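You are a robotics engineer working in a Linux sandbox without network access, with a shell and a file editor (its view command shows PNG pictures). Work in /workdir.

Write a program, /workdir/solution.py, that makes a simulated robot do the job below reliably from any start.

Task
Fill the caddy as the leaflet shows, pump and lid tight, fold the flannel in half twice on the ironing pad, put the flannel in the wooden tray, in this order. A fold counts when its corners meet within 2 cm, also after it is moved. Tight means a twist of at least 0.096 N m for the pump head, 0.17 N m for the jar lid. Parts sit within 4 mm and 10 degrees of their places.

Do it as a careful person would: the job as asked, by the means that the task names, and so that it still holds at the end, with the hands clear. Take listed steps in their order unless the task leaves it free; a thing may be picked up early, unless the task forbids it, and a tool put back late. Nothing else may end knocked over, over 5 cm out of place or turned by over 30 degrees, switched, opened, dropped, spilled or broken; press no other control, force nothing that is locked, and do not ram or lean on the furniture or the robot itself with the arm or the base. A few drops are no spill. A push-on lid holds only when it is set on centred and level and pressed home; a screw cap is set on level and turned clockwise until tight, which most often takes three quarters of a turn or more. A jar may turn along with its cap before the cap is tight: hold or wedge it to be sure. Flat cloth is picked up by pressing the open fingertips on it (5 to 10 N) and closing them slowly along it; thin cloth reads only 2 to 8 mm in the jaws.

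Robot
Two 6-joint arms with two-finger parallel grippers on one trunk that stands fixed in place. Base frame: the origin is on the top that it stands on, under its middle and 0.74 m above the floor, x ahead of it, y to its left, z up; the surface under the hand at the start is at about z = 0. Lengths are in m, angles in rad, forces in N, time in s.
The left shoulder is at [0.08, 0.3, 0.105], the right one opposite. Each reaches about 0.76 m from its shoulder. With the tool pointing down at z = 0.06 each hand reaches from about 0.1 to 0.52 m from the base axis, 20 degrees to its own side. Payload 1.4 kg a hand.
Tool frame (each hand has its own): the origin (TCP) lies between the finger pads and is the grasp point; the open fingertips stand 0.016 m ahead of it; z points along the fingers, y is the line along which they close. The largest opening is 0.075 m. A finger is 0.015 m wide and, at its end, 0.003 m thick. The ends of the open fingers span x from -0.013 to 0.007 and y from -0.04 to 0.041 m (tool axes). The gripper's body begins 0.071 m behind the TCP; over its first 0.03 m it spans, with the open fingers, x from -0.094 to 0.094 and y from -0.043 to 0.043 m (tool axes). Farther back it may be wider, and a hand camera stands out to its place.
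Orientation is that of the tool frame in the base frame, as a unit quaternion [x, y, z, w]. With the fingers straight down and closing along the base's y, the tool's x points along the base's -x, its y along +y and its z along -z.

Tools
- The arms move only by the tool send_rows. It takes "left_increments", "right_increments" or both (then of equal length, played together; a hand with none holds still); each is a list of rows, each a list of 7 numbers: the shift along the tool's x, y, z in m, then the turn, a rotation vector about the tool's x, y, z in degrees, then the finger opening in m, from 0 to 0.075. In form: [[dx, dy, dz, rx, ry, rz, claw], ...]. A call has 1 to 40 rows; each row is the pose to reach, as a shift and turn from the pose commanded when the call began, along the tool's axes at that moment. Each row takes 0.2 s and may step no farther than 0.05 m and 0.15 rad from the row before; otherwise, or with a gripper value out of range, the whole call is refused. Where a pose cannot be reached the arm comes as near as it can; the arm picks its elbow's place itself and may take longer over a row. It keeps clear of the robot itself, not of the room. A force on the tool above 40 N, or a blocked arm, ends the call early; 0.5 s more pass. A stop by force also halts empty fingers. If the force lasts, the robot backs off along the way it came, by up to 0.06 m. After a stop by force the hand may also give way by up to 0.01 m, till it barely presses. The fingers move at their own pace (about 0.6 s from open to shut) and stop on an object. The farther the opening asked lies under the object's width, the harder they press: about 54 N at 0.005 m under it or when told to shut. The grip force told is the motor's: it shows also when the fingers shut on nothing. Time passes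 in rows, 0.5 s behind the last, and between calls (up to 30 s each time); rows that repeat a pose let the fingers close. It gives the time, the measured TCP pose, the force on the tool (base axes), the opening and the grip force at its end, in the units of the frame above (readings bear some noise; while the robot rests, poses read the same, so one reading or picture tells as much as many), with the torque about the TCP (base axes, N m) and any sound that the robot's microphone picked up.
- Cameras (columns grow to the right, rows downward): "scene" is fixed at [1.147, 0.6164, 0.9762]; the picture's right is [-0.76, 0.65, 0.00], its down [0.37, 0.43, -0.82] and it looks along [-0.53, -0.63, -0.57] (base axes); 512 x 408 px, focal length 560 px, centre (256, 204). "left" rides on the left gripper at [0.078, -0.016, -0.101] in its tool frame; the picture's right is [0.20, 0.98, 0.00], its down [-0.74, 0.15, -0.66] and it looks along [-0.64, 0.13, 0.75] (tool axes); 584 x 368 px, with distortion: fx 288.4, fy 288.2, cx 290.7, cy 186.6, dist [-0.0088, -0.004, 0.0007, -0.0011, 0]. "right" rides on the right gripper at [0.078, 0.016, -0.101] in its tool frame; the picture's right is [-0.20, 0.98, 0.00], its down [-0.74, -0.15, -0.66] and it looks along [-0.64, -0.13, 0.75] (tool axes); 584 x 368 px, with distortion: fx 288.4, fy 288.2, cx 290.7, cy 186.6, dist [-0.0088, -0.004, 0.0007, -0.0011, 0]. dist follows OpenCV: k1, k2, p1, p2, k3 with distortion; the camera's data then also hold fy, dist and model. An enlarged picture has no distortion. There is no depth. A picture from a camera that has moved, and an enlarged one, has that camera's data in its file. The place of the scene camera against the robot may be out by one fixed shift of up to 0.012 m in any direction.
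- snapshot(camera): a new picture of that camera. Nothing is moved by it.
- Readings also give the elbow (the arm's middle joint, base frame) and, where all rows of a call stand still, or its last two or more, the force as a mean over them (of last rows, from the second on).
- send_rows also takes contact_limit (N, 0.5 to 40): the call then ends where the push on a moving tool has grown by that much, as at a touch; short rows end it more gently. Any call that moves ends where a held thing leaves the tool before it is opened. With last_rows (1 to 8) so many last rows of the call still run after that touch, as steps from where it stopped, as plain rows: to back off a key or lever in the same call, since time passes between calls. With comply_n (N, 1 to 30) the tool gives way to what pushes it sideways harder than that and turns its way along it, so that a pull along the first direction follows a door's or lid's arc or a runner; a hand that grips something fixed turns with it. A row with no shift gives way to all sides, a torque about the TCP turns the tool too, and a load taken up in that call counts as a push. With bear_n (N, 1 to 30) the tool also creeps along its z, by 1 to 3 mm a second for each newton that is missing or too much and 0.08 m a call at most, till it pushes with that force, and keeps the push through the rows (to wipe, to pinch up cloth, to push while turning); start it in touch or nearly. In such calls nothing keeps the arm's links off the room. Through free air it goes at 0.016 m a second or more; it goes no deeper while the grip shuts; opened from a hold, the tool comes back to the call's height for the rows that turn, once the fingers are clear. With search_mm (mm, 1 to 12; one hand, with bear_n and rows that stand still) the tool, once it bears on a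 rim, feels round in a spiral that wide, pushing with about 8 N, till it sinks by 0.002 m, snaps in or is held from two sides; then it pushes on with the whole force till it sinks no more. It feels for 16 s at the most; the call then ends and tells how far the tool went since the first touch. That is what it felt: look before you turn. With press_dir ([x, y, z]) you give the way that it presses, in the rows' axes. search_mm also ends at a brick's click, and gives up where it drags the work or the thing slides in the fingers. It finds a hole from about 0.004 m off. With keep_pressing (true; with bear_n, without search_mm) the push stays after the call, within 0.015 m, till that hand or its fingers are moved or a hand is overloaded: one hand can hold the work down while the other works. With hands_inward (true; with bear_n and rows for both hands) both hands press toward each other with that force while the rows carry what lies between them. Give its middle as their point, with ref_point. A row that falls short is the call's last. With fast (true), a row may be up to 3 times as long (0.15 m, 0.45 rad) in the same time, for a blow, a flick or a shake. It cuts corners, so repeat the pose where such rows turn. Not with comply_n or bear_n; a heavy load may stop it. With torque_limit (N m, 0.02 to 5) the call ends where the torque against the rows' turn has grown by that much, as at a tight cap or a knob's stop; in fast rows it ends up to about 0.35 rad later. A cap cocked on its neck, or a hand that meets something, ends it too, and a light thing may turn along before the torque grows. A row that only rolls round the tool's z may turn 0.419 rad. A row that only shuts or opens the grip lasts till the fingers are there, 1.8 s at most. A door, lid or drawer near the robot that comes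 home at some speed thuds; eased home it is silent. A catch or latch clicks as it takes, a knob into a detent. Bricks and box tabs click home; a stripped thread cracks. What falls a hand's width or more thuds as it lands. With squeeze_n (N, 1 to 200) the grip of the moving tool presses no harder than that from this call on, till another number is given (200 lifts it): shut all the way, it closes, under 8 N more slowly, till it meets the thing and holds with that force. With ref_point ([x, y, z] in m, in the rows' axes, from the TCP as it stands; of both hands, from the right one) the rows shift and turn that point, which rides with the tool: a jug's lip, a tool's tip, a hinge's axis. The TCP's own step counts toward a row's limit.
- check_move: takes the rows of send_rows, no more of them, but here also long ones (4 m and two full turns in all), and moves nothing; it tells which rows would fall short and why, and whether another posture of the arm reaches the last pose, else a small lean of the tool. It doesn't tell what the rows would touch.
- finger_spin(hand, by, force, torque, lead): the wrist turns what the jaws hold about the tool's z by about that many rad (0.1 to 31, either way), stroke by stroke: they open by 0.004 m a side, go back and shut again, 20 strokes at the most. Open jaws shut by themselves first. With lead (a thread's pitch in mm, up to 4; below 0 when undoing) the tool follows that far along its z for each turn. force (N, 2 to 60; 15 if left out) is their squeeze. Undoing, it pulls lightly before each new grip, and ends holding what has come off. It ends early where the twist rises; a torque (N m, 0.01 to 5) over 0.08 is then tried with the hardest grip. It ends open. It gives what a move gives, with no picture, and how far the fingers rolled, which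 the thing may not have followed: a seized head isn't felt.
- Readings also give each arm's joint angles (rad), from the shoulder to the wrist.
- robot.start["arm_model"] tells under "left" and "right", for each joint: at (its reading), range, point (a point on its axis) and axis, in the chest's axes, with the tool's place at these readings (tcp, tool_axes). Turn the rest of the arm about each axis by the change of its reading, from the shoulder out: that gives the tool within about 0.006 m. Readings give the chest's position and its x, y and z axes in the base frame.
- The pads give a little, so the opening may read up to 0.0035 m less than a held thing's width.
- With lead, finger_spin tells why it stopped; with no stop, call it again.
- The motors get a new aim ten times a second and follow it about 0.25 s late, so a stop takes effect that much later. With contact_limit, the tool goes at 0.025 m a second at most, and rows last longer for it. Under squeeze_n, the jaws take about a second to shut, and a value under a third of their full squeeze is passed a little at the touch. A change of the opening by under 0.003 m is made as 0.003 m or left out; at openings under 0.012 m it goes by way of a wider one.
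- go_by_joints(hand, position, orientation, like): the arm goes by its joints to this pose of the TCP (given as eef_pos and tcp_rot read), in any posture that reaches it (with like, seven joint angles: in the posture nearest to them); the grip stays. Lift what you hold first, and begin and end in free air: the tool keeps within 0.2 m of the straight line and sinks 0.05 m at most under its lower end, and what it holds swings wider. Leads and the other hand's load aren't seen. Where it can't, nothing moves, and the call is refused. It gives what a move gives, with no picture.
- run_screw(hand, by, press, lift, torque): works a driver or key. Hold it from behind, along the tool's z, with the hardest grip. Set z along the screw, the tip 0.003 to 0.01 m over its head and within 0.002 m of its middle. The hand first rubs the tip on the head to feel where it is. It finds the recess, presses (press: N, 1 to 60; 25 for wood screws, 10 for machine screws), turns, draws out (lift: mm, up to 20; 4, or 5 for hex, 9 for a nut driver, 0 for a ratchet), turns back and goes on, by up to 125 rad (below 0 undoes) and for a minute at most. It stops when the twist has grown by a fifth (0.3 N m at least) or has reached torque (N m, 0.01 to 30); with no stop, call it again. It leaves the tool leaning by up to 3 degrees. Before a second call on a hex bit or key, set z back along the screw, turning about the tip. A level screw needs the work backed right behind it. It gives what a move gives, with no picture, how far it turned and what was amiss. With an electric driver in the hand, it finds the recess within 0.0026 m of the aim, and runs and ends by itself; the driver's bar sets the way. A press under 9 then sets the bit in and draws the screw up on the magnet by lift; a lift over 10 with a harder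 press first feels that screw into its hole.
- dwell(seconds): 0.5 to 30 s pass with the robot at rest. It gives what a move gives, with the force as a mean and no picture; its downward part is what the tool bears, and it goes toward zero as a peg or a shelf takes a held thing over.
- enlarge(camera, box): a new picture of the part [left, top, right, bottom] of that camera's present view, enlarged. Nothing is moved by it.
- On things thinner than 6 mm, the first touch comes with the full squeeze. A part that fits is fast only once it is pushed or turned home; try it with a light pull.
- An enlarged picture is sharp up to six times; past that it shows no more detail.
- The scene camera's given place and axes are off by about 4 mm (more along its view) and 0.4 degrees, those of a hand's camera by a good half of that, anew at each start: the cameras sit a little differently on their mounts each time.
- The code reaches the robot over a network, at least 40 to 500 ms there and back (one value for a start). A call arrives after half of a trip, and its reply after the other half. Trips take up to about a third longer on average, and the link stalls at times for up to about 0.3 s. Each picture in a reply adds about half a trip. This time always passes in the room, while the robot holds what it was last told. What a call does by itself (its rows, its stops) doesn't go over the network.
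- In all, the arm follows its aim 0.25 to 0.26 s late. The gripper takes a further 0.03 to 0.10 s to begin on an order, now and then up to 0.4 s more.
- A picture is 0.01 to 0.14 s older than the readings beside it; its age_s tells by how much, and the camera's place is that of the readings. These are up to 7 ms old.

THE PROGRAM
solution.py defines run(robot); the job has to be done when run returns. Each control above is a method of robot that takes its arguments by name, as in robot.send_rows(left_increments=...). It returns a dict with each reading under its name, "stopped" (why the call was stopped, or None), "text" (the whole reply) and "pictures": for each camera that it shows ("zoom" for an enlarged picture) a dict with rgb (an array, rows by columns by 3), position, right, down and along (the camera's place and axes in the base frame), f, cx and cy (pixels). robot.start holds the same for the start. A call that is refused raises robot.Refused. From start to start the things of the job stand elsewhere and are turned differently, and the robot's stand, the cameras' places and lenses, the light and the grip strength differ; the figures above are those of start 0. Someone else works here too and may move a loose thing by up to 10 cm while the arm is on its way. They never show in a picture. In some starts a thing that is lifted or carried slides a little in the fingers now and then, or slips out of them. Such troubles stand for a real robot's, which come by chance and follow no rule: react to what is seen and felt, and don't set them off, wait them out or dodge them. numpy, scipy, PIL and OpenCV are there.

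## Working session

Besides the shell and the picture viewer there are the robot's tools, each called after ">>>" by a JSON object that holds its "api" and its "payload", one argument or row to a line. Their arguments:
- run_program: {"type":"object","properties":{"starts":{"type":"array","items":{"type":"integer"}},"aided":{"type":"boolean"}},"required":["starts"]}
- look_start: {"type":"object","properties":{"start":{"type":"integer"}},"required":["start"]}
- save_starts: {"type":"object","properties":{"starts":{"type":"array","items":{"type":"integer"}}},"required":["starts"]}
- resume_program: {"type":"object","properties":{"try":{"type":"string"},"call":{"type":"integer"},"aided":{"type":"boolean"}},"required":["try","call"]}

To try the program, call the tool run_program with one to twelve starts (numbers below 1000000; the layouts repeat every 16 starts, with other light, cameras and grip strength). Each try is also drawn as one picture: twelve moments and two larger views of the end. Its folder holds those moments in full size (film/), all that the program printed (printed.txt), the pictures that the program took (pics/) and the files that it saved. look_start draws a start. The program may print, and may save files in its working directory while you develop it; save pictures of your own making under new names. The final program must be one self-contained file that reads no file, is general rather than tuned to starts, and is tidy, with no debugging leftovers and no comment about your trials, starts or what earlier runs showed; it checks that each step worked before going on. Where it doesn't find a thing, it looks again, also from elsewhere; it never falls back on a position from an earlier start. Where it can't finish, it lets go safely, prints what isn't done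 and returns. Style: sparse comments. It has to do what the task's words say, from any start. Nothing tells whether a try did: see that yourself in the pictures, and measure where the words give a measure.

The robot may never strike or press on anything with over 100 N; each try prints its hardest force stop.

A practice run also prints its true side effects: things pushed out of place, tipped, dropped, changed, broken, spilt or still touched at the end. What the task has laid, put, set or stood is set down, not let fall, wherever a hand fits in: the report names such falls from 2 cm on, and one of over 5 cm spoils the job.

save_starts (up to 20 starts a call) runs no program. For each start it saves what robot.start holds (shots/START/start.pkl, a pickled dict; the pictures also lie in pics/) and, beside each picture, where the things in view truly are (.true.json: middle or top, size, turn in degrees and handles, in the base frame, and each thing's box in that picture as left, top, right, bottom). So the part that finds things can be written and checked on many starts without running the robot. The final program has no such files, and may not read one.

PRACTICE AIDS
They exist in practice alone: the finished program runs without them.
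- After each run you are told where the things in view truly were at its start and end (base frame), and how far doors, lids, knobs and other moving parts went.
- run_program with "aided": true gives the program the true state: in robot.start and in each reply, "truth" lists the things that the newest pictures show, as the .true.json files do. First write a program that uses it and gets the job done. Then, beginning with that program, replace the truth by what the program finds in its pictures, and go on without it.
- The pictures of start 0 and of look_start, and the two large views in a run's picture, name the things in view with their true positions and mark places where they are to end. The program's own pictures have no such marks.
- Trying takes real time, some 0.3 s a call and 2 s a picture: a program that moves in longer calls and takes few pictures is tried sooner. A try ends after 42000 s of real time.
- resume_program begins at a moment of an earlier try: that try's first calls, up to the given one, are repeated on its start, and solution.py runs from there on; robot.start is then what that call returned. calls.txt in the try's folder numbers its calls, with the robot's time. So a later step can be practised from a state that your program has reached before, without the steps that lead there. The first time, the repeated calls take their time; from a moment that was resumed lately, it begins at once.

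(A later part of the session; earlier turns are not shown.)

```bash
cd /workdir; cat src/p6_eyes.py
```

```text
# ---------------------------------------------------------------- looking

# In the leaflet's order; mm and N. A part sinks into its base by depth, the last stretch (rim) as a close fit.
# The fingertips hold it at grip over its foot. A cap's seat is where its thread begins.
Part = namedtuple('Part', 'base seat depth rim grip widths squeeze')
PARTS = {
    'bottle': Part('caddy', (0, WELLS[0], 6), 12, 12, 40, [50], 40),
    'pump': Part('bottle', (0, 0, 92), 53, 6, 4, [30.6], 200),
    'jar': Part('caddy', (0, WELLS[1], 6), 12, 12, 18, [50], 40),
    'lid': Part('jar', (0, 0, 37.5), 4.5, 4.5, 3.5, [52], 200),
    'holder': Part('caddy', (0, WELLS[2], 6), 12, 12, 17, [50], 35),
    'dish': Part('caddy', (0, 101.7, 6), 7, 7, 10.3, [55], 35),
    'rest': Part('dish', (0, 0, 10.5), 5.5, 5.5, 9.5, [45], 35),
    'tealight': Part('holder', (0, 0, 26), 7, 7, 11.3, [38], 12),
    'soap': Part('rest', (0, 0, 16), 0, 0, 4, [42, 65], 15),
    'shade': Part('holder', (0, 0, 27), 14, 6, 26, [51], 25)}
LOOSE = ['bottle', 'lid', 'dish', 'rest', 'holder', 'tealight', 'jar', 'soap', 'block', 'shade']
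SURE = 0.55


def seat_of(name):
    """The part's place in its base's frame."""
    return shift(np.array(PARTS[name].seat) * MM) @ turn(Z, 90 * DEG * (name == 'dish'))


class Eyes:
    """Takes pictures and keeps the map up to date with them."""

    def __init__(self, robot, world):
        self.robot, self.world, self.leaflet_seen = robot, world, False
        self.whole = View(robot.start['pictures']['scene'], 'scene')
        world.set('scene', self.whole.T, spread(8, 0.4))

    def zoom(self, points):
        self.whole.T = self.world['scene']
        uv = self.whole.project(np.array(points))
        half = max((np.ptp(uv, axis=0) / self.whole.size).max(), 1 / 6) * self.whole.size / 2
        half = np.minimum(half, self.whole.size / 2)
        middle = np.clip((uv.min(0) + uv.max(0)) / 2, half, self.whole.size - half)
        reply = self.robot.enlarge(camera='scene', box=np.r_[middle - half, middle + half].tolist())
        return View(reply['pictures']['zoom'], 'scene')

    def around(self, T, reach, height=0.06):
        return self.zoom(place_of(T) + [[x, y, z] for x in (-reach, reach) for y in (-reach, reach) for z in (0, height)])

    def scene(self):
        return View(self.robot.snapshot(camera='scene')['pictures']['scene'], 'scene')

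    def bench(self):
        """The caddy and the parts in front of it."""
        middle = place_of(self.world['caddy']) * [1, 1, 0]
        points = [place_of(self.world[name]) for name in LOOSE if name in self.world.things]
        if len(points) < len(LOOSE):
            points += [middle + (0.29, y, 0) for y in (-0.15, 0.15)]
        points += [middle + (0, y, 0) for y in (-0.1, 0.1)]
        return self.zoom([p + corner for p in points for corner in ((0.05, 0.05, 0), (0.05, -0.05, 0), (-0.05, 0.05, 0.06),
                                                                    (-0.05, -0.05, 0.06))])

    def hand(self, arm):
        picture = self.robot.snapshot(camera=arm.name)['pictures'][arm.name]
        arm.read(lens_pose(picture) @ inv(arm.mount))
        return View(picture, arm.lens)

    @staticmethod
    def agreement(views, names):
        """The share of the visible edge points of these things that lie on edges, and how much of them is visible."""
        matches = [view.match[name] for view in views for name in names if name in view.match]
        count = sum(map(len, matches))
        return sum(m.sum() for m in matches) / max(count, 1), count / sum(len(SHAPES[name].points) for name in names)

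    def fit(self, views):
        """Fits the map to the views; where a hand's camera isn't where it was expected, finds it first."""
        world, state = self.world, self.world.state()
        world.fit(views)
        for arm in world.arms.values():
            for view in views:
                fixed = [name for name in world.things if name not in (arm.held, 'leaflet')]
                if view.camera == arm.lens and self.agreement([view], fixed)[0] < 0.55:
                    first, merit = world.state(), self.agreement([view], fixed)[0]
                    world.restore(state)
                    world.loosen(arm.name + ' play', spread(2, 0.7))
                    world.fit(views, world.align(view))
                    if self.agreement([view], fixed)[0] < merit + 0.05:
                        world.restore(state)
                        world.fit(views)

    def look(self, views, touched=None):
        """Updates the map, doubting most what was just touched; returns the things that were moved on the table."""
        world, moved = self.world, []
        if touched == 'caddy':
            world.loosen(touched, spread((2, 2, 0), (0, 0, 0.7)))
        for name in world.things:
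            world.loosen(name, spread(0.7, 1) if world.parent[name] in world.arms else spread((0.1, 0.1, 0), (0, 0, 0.05)))
        before = world.state()
        self.fit(views)
        for name in world.things:
            was, parent, (share, seen) = world.value[name], world.parent[name], self.agreement(views, [name])
            if parent in world.arms and not touched and seen > 0.12 and share < 0.9:
                guesses = self.slides(name, views)
            elif not parent and name != 'leaflet' and self.missed(views, name):
                guesses = self.shifts(name, views)
            elif name == touched and parent and seen > 0.1 and share < 0.85:
                guesses = self.perches(name, views)
            elif name == 'caddy' and seen > 0.1 and share < (0.8 if touched else 0.65):
                guesses = [world.search_table(name, views, world[name], 0.025, 0.12)[0]]
            else:
                continue
            for T in guesses:
                world.restore(before)
                world.set(name, T, spread(1.5, 2) if parent else spread((3, 3, 0.03), (0.02, 0.02, 4)), parent)
                trial = world.state()
                self.fit(views)
                now, shown = self.agreement(views, [name])
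                if now * min(1.3 * shown / seen, 1) > max(share + 0.08, 0.5):
                    before, share = trial, now
            if guesses:
                world.restore(before)
                self.fit(views)
                if not parent and norm(between(was, world.value[name]) * np.repeat((1, 0.02), 3)) > 4 * MM:
                    moved.append(name)
        return moved

    def missed(self, views, name):
        """Whether the views ought to show the thing and don't."""
        bar = 0.7 if name in ('pad', 'tray') else 0.45
        limits = [(bar, 0.15) if view.camera == 'scene' else (0.3, 0.35) for view in views]
        return self.agreement(views, [name])[0] < bar and any(
            share < most and seen > least for (share, seen), (most, least) in zip((self.agreement([view], [name]) for view in views), limits))

    def shifts(self, name, views):
        """Where a thing that was moved on the table may be now."""
        world, swing = self.world, 0.5 if name in ('flannel', 'caddy') else np.pi
        return [world.search_table(name, views, world[name], reach, swing)[0] for reach in (0.02, 0.12)]

    def perches(self, name, views):
        """Where a part may have stayed on its base's rim."""
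        world = self.world
        twists = RANDOM.normal(size=(1500, 6)) * (2 * MM, 2 * MM, 0, 3 * DEG, 3 * DEG, 2 * DEG)
        guesses = raised(world[name], RANDOM.uniform(0, PARTS[name].rim * MM, len(twists))) @ small(twists)
        T = world.search(name, views, guesses, np.repeat((0.7 * MM, DEG), 3))[0]
        return [inv(world[world.parent[name]]) @ T] * int(T[2, 3] > world[name][2, 3] + 1.5 * MM)

    def slides(self, name, views):
        """Other poses in the hand that the views allow, in case the part has slid."""
        world, shape = self.world, SHAPES[name]
        draws = RANDOM.normal(size=(3000, 3)) * (np.arange(3000) > 0)[:, None]
        twists = draws[:, [0, 0, 1, 0, 2, 0]] * (9 * MM, 0, 9 * MM, 0, 4 * DEG, 0)
        poses = shift(TIP) @ small(twists) @ shift(-TIP) @ world.value[name]
        index = slice(None, None, max(1, len(shape.points) // 100))
        merit = sum(view.edge_evidence(shape, inv(view.T) @ world[world.parent[name]] @ poses, 1, index) for view in views)
        merit -= 0.03 * (draws[:, :2] ** 2).sum(1)
        middles, least, found = carry(poses, shape.middle[None])[:, 0], merit[0] - 0.05, [0]
        while len(found) < 4:
            merit[norm(middles - middles[found[-1]], axis=1) < 3.5 * MM] = -np.inf
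            if merit.max() < least:
                break
            found.append(merit.argmax())
        return list(poses[found[1:]])

    def find(self, name, views, about, reach, swing=np.pi, sure=SURE):
        T, merit = self.world.search_table(name, views, about, reach, swing)
        if merit > sure:
            self.world.set(name, T, ON_TABLE)
        return merit > sure

    def find_nozzle(self, views):
        """The pump may have lagged behind the fingers; its chrome nozzle shows as streaks along its axis."""
        self.look(views)
        poses, merit = self.world['pump'] @ turn(Z, np.arange(-10, 34, 2) * DEG), 0
        axis = carry(poses, np.arange(11, 28)[:, None] * MM * X + 35.5 * MM * Z)
        for view in views:
            side = unit(np.cross(poses[:, :3, 0], axis[:, 8] - place_of(view.T)))
            uv = view.project(axis[:, :, None] + side[:, None, None] * np.arange(-9, 10)[:, None] * MM / 2)
            strip = cv2.remap(view.image, uv.reshape(len(poses), -1, 2).astype(np.float32), None, cv2.INTER_LINEAR)
            strip, shown = strip.reshape(*uv.shape[:-1], 3), view.shows(uv)[:, 1:-1, 1:-1, None]
            across, along = (shown * slope / (norm(slope, axis=-1, keepdims=True) + 0.1) for slope in (
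                strip[:, 1:-1, 2:] - strip[:, 1:-1, :-2], (strip[:, 2:, 1:-1] - strip[:, :-2, 1:-1]) / 2))
            merit += (norm(across.mean(1), axis=-1) - 0.7 * norm(along, axis=-1).mean(1)).mean(1)
        self.world.put('pump', poses[merit.argmax()], spread(0.5, (0.3, 0.3, 1)), 'bottle')

    def find_fingers(self, arm, view):
        """Learns from the open fingers how the hand's camera sits on its mount."""
        world = self.world
        fingers, sd = inv(world.value[arm.lens]) @ arm.fingers(np.eye(4), arm.width), np.diag(LENS_DOUBT) ** 0.5

        def rate(twists, blur):
            back = inv(small(twists))
            return sum(view.edge_evidence(FINGER_EDGES, back @ T, blur, slice(None)) for T in fingers) - 0.01 * ((twists / sd) ** 2).sum(1)

        def step(twists, scale):
            return twists + RANDOM.normal(size=twists.shape) * sd * scale / 3

        twist = anneal(rate, RANDOM.normal(size=(1500, 6)) * sd * [1.5, 1.5, 1.5, 0, 0, 0], step)[0]
        world.value[arm.lens] = world.value[arm.lens] @ small(twist)

    def find_caddy(self):
        world = self.world
        for reach in (0.25, 0.25, 0.4, 0.4, 0.6, 0.6):
            T = world.search_table('caddy', [self.whole], shift([0.25, -0.55, 0]), reach)[0]
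            close = self.around(T, 0.16, 0.02)
            guesses = T @ turn(Z, np.pi * (np.arange(200) % 2)) @ small(RANDOM.normal(size=(200, 6)) * [3, 3, 0, 0, 0, 10] * MM)
            T, merit = world.search('caddy', [close], guesses, (4 * MM, 4 * MM, 0, 0, 0, 0.02))
            if merit > 0.4:
                world.set('caddy', T, ON_TABLE)
                world.fit([self.whole, close])
                return
            self.whole = self.scene()
        raise Trouble('the caddy is not in sight')

    def find_furniture(self, *views):
        world, anywhere = self.world, shift([0.25, -0.1, 0])
        if 'flannel' not in world.things:
            self.find('flannel', views[:1], anywhere, 0.5, 0.5)
        if 'pad' not in world.things and 'flannel' in world.things:
            self.find('pad', views[:1], world['flannel'], 0.04, 0.2, 0.3)
        if 'tray' not in world.things:
            self.find('tray', views[:1], anywhere, 0.5)
        if not self.leaflet_seen:
            behind = world['caddy'] @ shift(-0.17 * X)
            self.leaflet_seen = self.find('leaflet', views, behind @ shift(-0.03 * X), 0.16, 0.4, SURE * len(views) ** 0.5)
            if not self.leaflet_seen:
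                world.set('leaflet', behind, ON_TABLE)

    def find_parts(self, views):
        world = self.world
        for name in LOOSE:
            if name not in world.things:
                self.find(name, views, shift(0.1 * X) @ world['caddy'], 0.35, sure=SURE * len(views) ** 0.5)
        if 'block' in world.things and 'pump' not in world.things:
            ahead = wrap(yaw_of(world['block']), np.pi / 2) - yaw_of(world['block'])
            world.set('pump', shift(54 * MM * Z) @ turn(Z, ahead), spread(0.7, (0.3, 0.3, 3)), 'block')

    def forget_doubtful(self, views):
        for name in LOOSE:
            if name in self.world.things and any(share < 0.42 and seen > 0.2 for share, seen in (
                    self.agreement([view], [name]) for view in views)):
                self.world.forget(name)
```

```bash
cd /workdir; cat /tmp/t.py; cat dev/lib.py; python /tmp/t.py runs/045_start134 3 24 caddy leaflet bottle 2>&1 | cut -c1-200; cat runs/045_start134/printed.txt 2>/dev/null | head
```

```text
exec(open('/workdir/dev/lib.py').read())
import pickle,sys
f=sys.argv[1]
for k in range(int(sys.argv[2]),int(sys.argv[3])+1):
    d=pickle.load(open('%s/look%03d.pkl'%(f,k+1),'rb'));t0=pickle.load(open('%s/look%03d.pkl'%(f,k),'rb'))['truth']
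    print(k,' '.join('%s%s y%.0f t%.0f'%(n.split()[-1],(np.array(t['centre'])*1000).round().astype(int),t['yaw'],t['tilt']) for n,t in t0.items() if any(a in n for a in sys.argv[4:])))
import glob,pickle,json,time,sys,os
exec(''.join(open(f).read() for f in sorted(glob.glob('/workdir/src/p*.py'))))
exec(open('/workdir/dev/devutil.py').read())
3 bottle[ 325 -703   49] y98 t0 caddy[ 230 -615    9] y90 t0 leaflet[  65 -688  133] y89 t0
4 bottle[ 325 -703   49] y98 t0 caddy[ 230 -615    9] y90 t0 leaflet[  65 -688  133] y89 t0
5 bottle[ 247 -720   52] y84 t5 caddy[ 189 -618    9] y83 t0 leaflet[  33 -684  133] y85 t0
6 bottle[ 180 -717   88] y77 t3 caddy[ 187 -618    9] y83 t0 leaflet[  31 -683  133] y85 t0
7 bottle[ 188 -719   78] y77 t1 caddy[ 187 -618    9] y83 t0 leaflet[  31 -683  133] y85 t0
8 bottle[ 185 -728   61] y77 t17 caddy[ 199 -637    9] y86 t0 leaflet[  31 -683  133] y85 t0
9 bottle[ 185 -727   60] y76 t19 caddy[ 199 -637    9] y86 t0 leaflet[  31 -683  133] y85 t0
10 bottle[ 200 -749   63] y79 t19 caddy[ 202 -660    9] y94 t0 leaflet[  31 -683  133] y85 t0
11 bottle[ 200 -750   60] y79 t18 caddy[ 202 -660    9] y94 t0 leaflet[  31 -683  133] y85 t0
12 bottle[ 210 -763   55] y79 t0 caddy[ 202 -660    9] y94 t0 leaflet[  31 -683  133] y85 t0
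13 bottle[ 210 -763   55] y79 t0 caddy[ 202 -660    9] y94 t0 leaflet[  31 -683  133] y85 t0
14 bottle[ 210 -763   55] y79 t0 caddy[ 202 -660    9] y94 t0 leaflet[  31 -683  133] y85 t0
15 bottle[ 210 -763   55] y79 t0 caddy[ 202 -660    9] y94 t0 leaflet[  31 -683  133] y85 t0
16 bottle[ 210 -763   55] y79 t0 caddy[ 202 -660    9] y94 t0 leaflet[  31 -683  133] y85 t0
17 bottle[ 210 -763   55] y79 t0 caddy[ 202 -660    9] y94 t0 leaflet[  31 -683  133] y85 t0
18 bottle[ 208 -760   55] y78 t1 caddy[ 202 -660    9] y94 t0 leaflet[  31 -683  133] y85 t0
19 bottle[ 209 -761   55] y77 t0 caddy[ 202 -660    9] y94 t0 leaflet[  31 -683  133] y85 t0
20 bottle[ 209 -761   55] y77 t0 caddy[ 202 -660    9] y94 t0 leaflet[  31 -683  133] y85 t0
21 bottle[ 209 -761   55] y77 t0 caddy[ 202 -660    9] y94 t0 leaflet[  31 -683  133] y85 t0
22 bottle[ 219 -779   55] y77 t0 caddy[ 210 -676    9] y95 t0 leaflet[  31 -683  133] y85 t0
23 bottle[ 219 -779   55] y77 t0 caddy[ 210 -676    9] y95 t0 leaflet[  31 -683  133] y85 t0
24 bottle[ 219 -779   55] y77 t0 caddy[ 210 -676    9] y95 t0 leaflet[  31 -683  133] y85 t0
```

View /workdir/runs/045_start134/film.png

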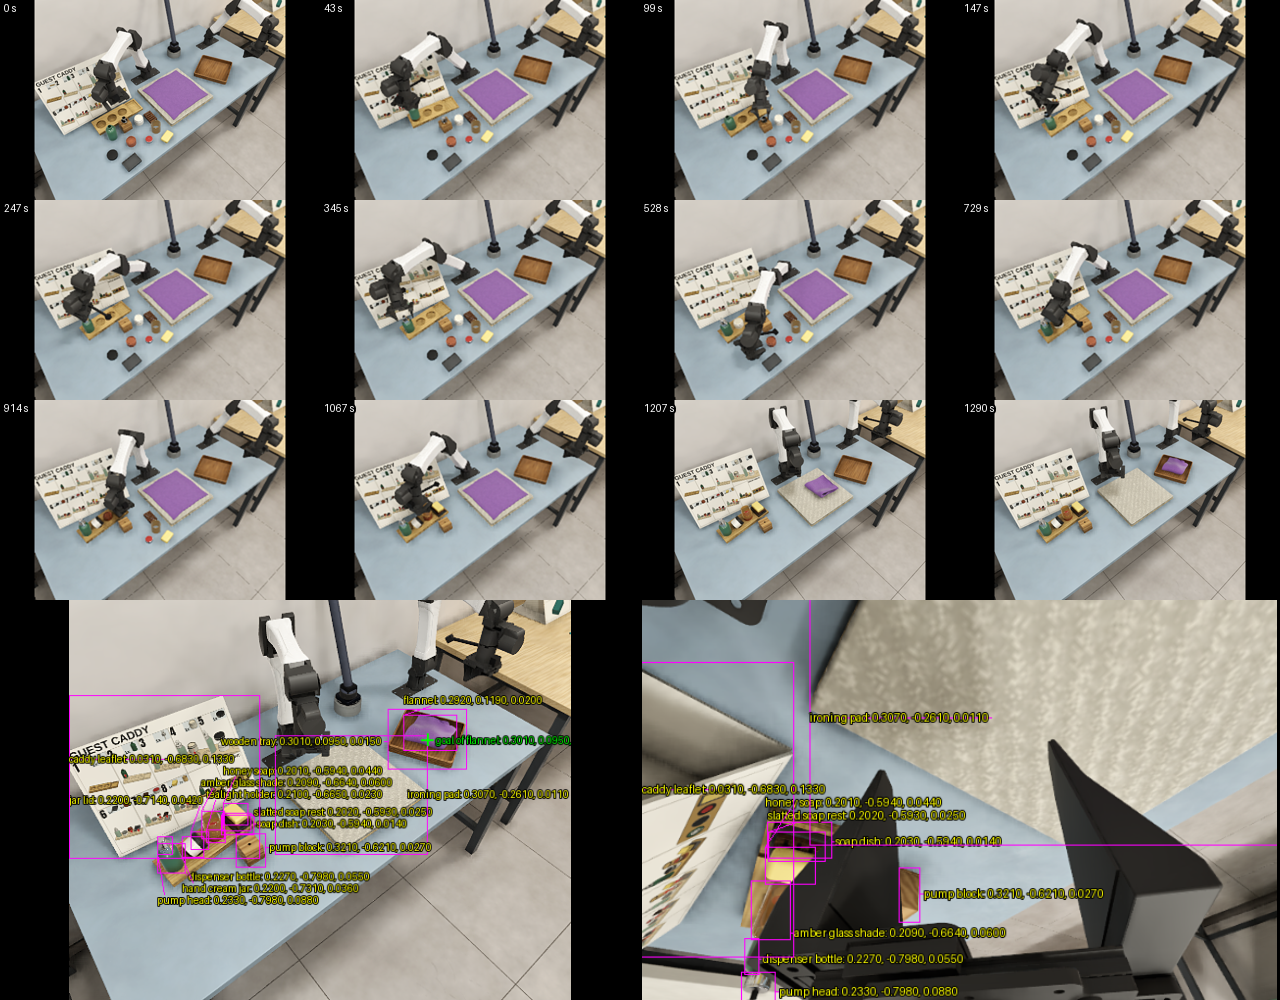

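```bash
cd /workdir; grep -E '@|MOVED|!!|> install|stirred|Trouble' runs/045_start142/log.txt | cut -c1-130 | sed -n 1,60p; python /tmp/t.py runs/045_start142 3 20 caddy bottle pump_h "pump head" 2>&1 | cut -c1-200
```

```text
[6 11] > install bottle
[15 31] @ GR [-1.6 -0.1 -0.5] -0.6
[28 52]    stirred [-3.7  5.   4.8]
[30 52] look#8 cpu 3.0 MOVED ['caddy'] cad8 lea9 bot5 blo10 pum7 || cad9 lea10 bot2 hol8 jar6 blo9 pum7 ERR bottle[-5 -2 -1] jar[-
[34 65]    stirred [-2.2  5.   6.4]
[36 65] look#10 cpu 1.9 MOVED ['caddy'] cad8 lea10 bot4 blo10 pum7 || cad9 lea10 bot4 hol8 jar7 blo10 pum7 ERR bottle[-4 -3  0] ja
[40 77]    stirred [-5.7  2.2  5.8]
[42 77] look#12 cpu 2.6 MOVED ['caddy'] cad8 lea10 bot4 blo4 pum6 || cad9 lea10 bot3 hol8 jar7 blo10 pum7 ERR bottle[-3 -1  0] jar
[45 82] @ LOW bott s3 ok [0,-4,5] t1 [230,-583]93
[49 85] @ T bott 85
[49 85] > install pump
[57 97] @ GR [-0.1 -0.4 -1.5] -0.1
[72 123]    stirred [ -0.9 -12.8   1.1]
[77 132] @ LOW pump s1 ok [-1,-16,-1] t1 [223,-549]92
[79 144] @ TW pump 135 N8 0.07 before 70 [223,-549]92
[83 146] look#22 cpu 7.3 MOVED ['caddy'] cad6 lea10 bot1 pum2 fin10 || cad9 fla10 pad10 lea10 bot2 lid7 dis7 res10 hol7 tea7 jar8 
[91 168] @ GR [-0.2  0.1 -0.2] -1.3
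[105 186] @ GR [ 1.1 -0.5 -0.1] -1.8
[119 204] @ GR [-0.9 -2.5 -0.6] -0.0
[134 224] @ GR [ 0.2 -0.4 -0.1] -0.4
[148 240] @ GR [ 1.  -0.7 -0.9] -1.6
[162 257] @ GR [ 1.9 -2.9  0. ] -0.4
[176 274] @ GR [ 0.7 -1.5 -1.2] -0.6
[190 291] @ GR [ 1.4 -0.7 -0. ] -0.4
[204 308] @ GR [ 1.8 -1.8  0.4] 0.8
[218 324] @ GR [ 0.6 -0.9 -1. ] -1.3
[232 340] @ GR [ 1.3 -1.1  0.8] -0.5
[246 356] @ GR [ 1.  -0.1 -0.3] -0.8
[260 371] @ GR [ 0.8 -1.1 -1.4] -1.5
[274 387] @ GR [ 1.4 -0.7  0.3] -0.3
[288 403] @ GR [-0.8 -0.4 -0.8] -0.5
[302 420] @ GR [-0.  -0.7 -0.1] -0.4
[316 436] @ GR [ 1.8 -1.   0.5] 0.7
[330 452] @ GR [ 0.6 -1.3  0. ] -0.3
[344 468] @ GR [ 1.5 -1.2 -0.3] -0.7
[358 484] @ GR [-0.3 -2.3  0.7] -0.0
[372 500] @ GR [-0.1 -1.7 -0.7] -1.1
[386 516] @ GR [ 0.4 -0.8 -1.7] -1.8
[400 532] @ GR [ 1.7 -2.1 -0.2] 0.7
[414 548] @ GR [ 0.  -1.7  0.9] 1.7
[420 551] @ !! the pump does not get tight
[420 551] @ !! the pump does not get tight
[420 551] > install jar
[429 572] @ GR [0.3 0.6 0.5] 0.2
[441 585] @ LOW jar s0 ok [0,0,1] t1 [223,-549]92
[445 589] @ T jar 589
[445 589] > install lid
[454 606] @ GR [ 0.6  0.9 -1.4] -0.3
[466 622] @ LOW lid s0 ok [0,0,0] t1 [223,-549]92
[468 630] @ TW lid 95 N8 0.03 before 353 [223,-549]92
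[483 651] @ GR [0.1 0.1 0.4] 0.1
[485 660] @ TW lid 130 N8 0.05 before 261 [224,-551]92
[500 681] @ GR [0.8 1.1 0.9] 0.7
[502 690] @ TW lid 130 N8 0.06 before 140 [223,-551]92
[516 710] @ GR [1.  0.4 1.6] 0.5
[518 719] @ TW lid 130 N8 0.06 before 17 [224,-551]92
[533 740] @ GR [2.3 0.8 2.2] 1.2
[536 753] @ TW lid 130 N36 0.27 before 253 [224,-552]92
[548 769] @ GR [0.7 0.5 0.4] 0.4
[550 781] @ TW lid 125 N36 0.21 before 174 [223,-551]92
3 bottle[ 340 -752   49] y106 t0 head[ 347 -679   51] y88 t0 caddy[ 230 -615    9] y90 t0 leaflet[  -6 -641  133] y83 t0
4 bottle[ 340 -752   49] y106 t0 head[ 347 -679   51] y88 t0 caddy[ 230 -615    9] y90 t0 leaflet[  -6 -641  133] y83 t0
5 bottle[ 230 -713   81] y76 t1 head[ 347 -679   51] y88 t0 caddy[ 230 -615    9] y90 t0 leaflet[  -6 -641  133] y83 t0
6 bottle[ 230 -712   77] y76 t0 head[ 347 -679   51] y88 t0 caddy[ 230 -615    9] y90 t0 leaflet[  -6 -641  133] y83 t0
7 bottle[ 227 -724   62] y73 t11 head[ 347 -679   51] y88 t0 caddy[ 230 -615    9] y90 t0 leaflet[  -6 -641  133] y83 t0
8 bottle[ 231 -711   61] y68 t22 head[ 347 -679   51] y88 t0 caddy[ 232 -604    9] y92 t0 leaflet[  -6 -641  133] y83 t0
9 bottle[ 230 -710   61] y68 t21 head[ 347 -679   51] y88 t0 caddy[ 232 -604    9] y92 t0 leaflet[  -6 -641  133] y83 t0
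10 bottle[ 234 -701   61] y69 t26 head[ 347 -679   51] y88 t0 caddy[ 232 -593    9] y93 t0 leaflet[  -6 -641  133] y83 t0
11 bottle[ 233 -700   61] y69 t24 head[ 347 -679   51] y88 t0 caddy[ 232 -593    9] y93 t0 leaflet[  -6 -641  133] y83 t0
12 bottle[ 235 -691   61] y69 t27 head[ 347 -679   51] y88 t0 caddy[ 230 -583    9] y93 t0 leaflet[  -6 -641  133] y83 t0
13 bottle[ 234 -689   61] y70 t25 head[ 347 -679   51] y88 t0 caddy[ 230 -583    9] y93 t0 leaflet[  -6 -641  133] y83 t0
14 bottle[ 237 -684   61] y70 t20 head[ 347 -679   51] y88 t0 caddy[ 230 -583    9] y93 t0 leaflet[  -6 -641  133] y83 t0
15 bottle[ 237 -684   61] y71 t20 head[ 347 -679   51] y88 t0 caddy[ 230 -583    9] y93 t0 leaflet[  -6 -641  133] y83 t0
16 bottle[ 237 -684   61] y71 t20 head[ 347 -679   51] y88 t0 caddy[ 230 -583    9] y93 t0 leaflet[  -6 -641  133] y83 t0
17 bottle[ 237 -684   61] y71 t20 head[ 243 -685  165] y85 t0 caddy[ 230 -583    9] y93 t0 leaflet[  -6 -641  133] y83 t0
18 bottle[ 237 -684   61] y71 t20 head[ 241 -684  154] y85 t1 caddy[ 230 -583    9] y93 t0 leaflet[  -6 -641  133] y83 t0
19 bottle[ 245 -707   58] y64 t45 head[ 253 -714  135] y85 t10 caddy[ 230 -583    9] y93 t0 leaflet[  -6 -641  133] y83 t0
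20 bottle[ 227 -669   44] y21 t74 head[ 242 -699   96] y85 t13 caddy[ 223 -549    9] y92 t0 leaflet[  -6 -641  133] y83 t0
```

```bash
cd /workdir; sed -n 8,62p runs/045_start142/log.txt | cut -c1-175
```

```text
[6 11] > plan bottle
[6 11] < plan Grip(m11.4 pitch22 yaw-68 side0 way[0. 0. 1.]) None cpu 0.3
[6 11] > grasp bottle
[7 22]    send_rows 21 {} r p[ 335.4 -750.6  111.6] F[-2.9  3.9 -2.4] M[ 0.   -0.01 -0.06] w62.0 g0  
[9 22] look#3 cpu 0.4  cad8 bot7 lid8 dis7 blo10 pum7 fin10 || cad10 fla10 pad10 lea10 bot7 lid7 dis7 res10 hol7 tea7 jar8 soa8 blo9 sha7 pum6 ERR bottle[-4 -4  0] jar[-2 -3  
[10 25]    send_rows 6 {} r p[ 331.9 -753.9   72.9] F[ 3.7 -6.   1.7] M[ 0.06  0.05 -0.02] w62.0 g0  
[10 25]    stroke0 miss [-0.4  2.4 -3.9]
[12 25] look#4 cpu 0.3  cad9 bot4 lid7 dis7 blo9 pum7 fin10 || cad10 bot8 lid7 dis8 hol8 jar7 blo9 pum7 ERR bottle[-4 -4  0] jar[-2 -3  0] holder[-3 -3 -1] tealight[-2 -5  0] 
[13 27]    send_rows 6 {} r p[ 333.5 -757.7   66.8] F[ 1.5 -3.6  1.2] M[ 0.03  0.04 -0.04] w62.0 g0  
[13 27]    stroke miss [ 1.8 -2.1  1.1]
[14 29]    send_rows 6 {} r p[ 329.9 -756.    64.2] F[ 1.7 -3.2  0.9] M[ 0.03  0.03 -0.07] w62.0 g0  
[14 29]    stroke miss [-1.6 -0.1 -0.5]
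[15 31]    send_rows 2 {'squeeze_n': 40} r p[ 329.6 -755.5   64.1] F[ 1.1 -2.1  1. ] M[ 0.02  0.04 -0.01] w49.3 g34  
[15 31] @ GR [-1.6 -0.1 -0.5] -0.6
[15 31] < grasp True cpu 0.8
[16 32]    send_rows 4 {} r p[ 328.3 -753.    76. ] F[-0.9  2.4 -0.4] M[-0.05  0.02  0.  ] w49.3 g35  
[16 32] > bring
[16 32]    route 46/37
[17 35]    send_rows 10 {} r p[ 225. -715.   96.] F[ 0.3 -2.   0.2] M[ 0.05 -0.01  0.06] w49.3 g34  
[19 35] look#5 cpu 0.7  cad10 lea10 bot7 blo10 pum7 || cad10 fla10 pad10 lea10 bot6 lid7 dis7 res10 hol6 tea8 jar8 soa8 blo8 sha7 pum7 ERR bottle[-4 -5 -1] jar[-2 -3  0] holde
[20 38]    send_rows 6 {} r p[ 224.9 -714.1   91.7] F[-2.1  5.5 -3.5] M[-0.02  0.   -0.02] w49.3 g34  
[20 38]    stroke0 miss [-0.3  2.6 -0.2]
[22 38] look#6 cpu 0.6  cad10 lea10 bot8 blo10 pum8 || cad9 lea10 bot7 hol8 jar6 blo10 pum6 ERR bottle[-4 -5 -1] jar[-2 -3  0] holder[-2 -4 -1] tealight[-2 -5  0] shade[-2 -5 
[23 40]    send_rows 6 {} r p[ 225.3 -718.3   87.3] F[ 0.5 -0.5 -0.2] M[ 0.    0.03 -0.06] w49.3 g34  
[23 40]    stroke miss [ 0.6 -1.5  0.4]
[24 42]    send_rows 6 {} r p[ 224.  -720.2   78.5] F[-0.1 -1.6  4.8] M[ 0.1   0.08 -0.02] w49.3 g34  
[25 44]    send_rows 6 {} r p[ 222.6 -725.8   76.4] F[ 1.7 -2.1  2.2] M[0.15 0.03 0.  ] w49.0 g32  
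[27 44] look#7 cpu 0.3  cad9 lea10 bot5 blo5 pum9 || cad9 lea10 bot6 hol7 jar6 blo9 pum6 ERR bottle[-4 -2 -1] jar[-2 -3  0] holder[-2 -4 -1] tealight[-2 -5  0] shade[-2 -5 -1]
[28 52]    send_rows 34 {} r p[ 224.8 -713.3   74.6] F[-1.5  3.5 -2.2] M[-0.03 -0.02 -0.02] w48.3 g34  
[28 52]    stirred [-3.7  5.   4.8]
[30 52] look#8 cpu 3.0 MOVED ['caddy'] cad8 lea9 bot5 blo10 pum7 || cad9 lea10 bot2 hol8 jar6 blo9 pum7 ERR bottle[-5 -2 -1] jar[-2 -3  0] holder[-2 -4 -1] tealight[-2 -5  0] 
[31 57]    send_rows 6 {} r p[ 224.1 -712.1   74.6] F[ 2.5 -4.9  2.4] M[ 0.13  0.13 -0.06] w48.3 g33  
[33 57] look#9 cpu 0.2  cad9 lea10 bot5 blo6 pum9 || cad9 lea10 bot3 hol8 jar7 blo10 pum6 ERR bottle[-3 -1  0] jar[-2 -3  0] holder[-2 -4 -1] tealight[-2 -5  0] shade[-2 -5 -1
[34 65]    send_rows 34 {} r p[ 229.1 -704.1   74.8] F[ 2.7 -4.8 -0.1] M[ 0.11 -0.03 -0.04] w48.0 g32  
[34 65]    stirred [-2.2  5.   6.4]
[36 65] look#10 cpu 1.9 MOVED ['caddy'] cad8 lea10 bot4 blo10 pum7 || cad9 lea10 bot4 hol8 jar7 blo10 pum7 ERR bottle[-4 -3  0] jar[-2 -3  0] holder[-2 -4 -1] tealight[-2 -5  
[37 69]    send_rows 6 {} r p[ 228.7 -702.1   73.8] F[-0.4  0.8  0.4] M[-0.03 -0.02  0.02] w48.0 g32  
[39 69] look#11 cpu 0.2  cad8 lea10 bot4 blo10 pum7 || cad9 lea10 bot2 hol8 jar7 blo10 pum6 ERR bottle[-3 -2  0] jar[-2 -3  0] holder[-2 -4 -1] tealight[-2 -5  0] shade[-2 -5 
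[40 77]    send_rows 34 {} r p[ 229.1 -693.8   73.9] F[-0.6  1.9 -2.6] M[ 0.    0.04 -0.04] w48.0 g33  
[40 77]    stirred [-5.7  2.2  5.8]
[42 77] look#12 cpu 2.6 MOVED ['caddy'] cad8 lea10 bot4 blo4 pum6 || cad9 lea10 bot3 hol8 jar7 blo10 pum7 ERR bottle[-3 -1  0] jar[-2 -3  0] holder[-2 -4 -1] tealight[-2 -5  0
[43 82]    send_rows 6 {} r p[ 229.  -692.1   73.4] F[-0.9  1.8 -0.8] M[-0.07 -0.07 -0.06] w48.0 g32  
[45 82] look#13 cpu 0.2  cad8 lea10 bot5 blo10 pum6 || cad9 lea10 bot3 hol8 jar7 blo10 pum6 ERR bottle[-3 -1 -1] jar[-2 -3  0] holder[-2 -4 -1] tealight[-2 -5  0] shade[-2 -5 
[45 82] @ LOW bott s3 ok [0,-4,5] t1 [230,-583]93
[45 82] < bring None cpu 10.5
[45 82] CKPT 45 bring
[45 82] > release caddy
[46 83]    send_rows 2 {} r p[ 229.6 -691.5   72.8] F[-0.2 -1.2  1.5] M[ 0.    0.04 -0.01] w57.0 g0  
[47 85]    send_rows 5 {} r p[ 230.6 -690.8  114.6] F[-0.8  0.6 -1.4] M[-0.02 -0.01  0.02] w57.0 g0  
[47 85] < release None cpu 0.0
[49 85] look#14 cpu 1.6  cad7 lea10 bot5 lid4 blo10 pum7 fin10 || cad9 lea10 bot2 hol8 jar7 blo10 pum6 ERR bottle[-4 -4 -6] jar[-2 -3  0] holder[-2 -4 -1] tealight[-2 -5  0] s
[49 85] < install None cpu 13.3
[49 85] CKPT 49 install
[49 85] @ T bott 85
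[49 85] > install pump
```

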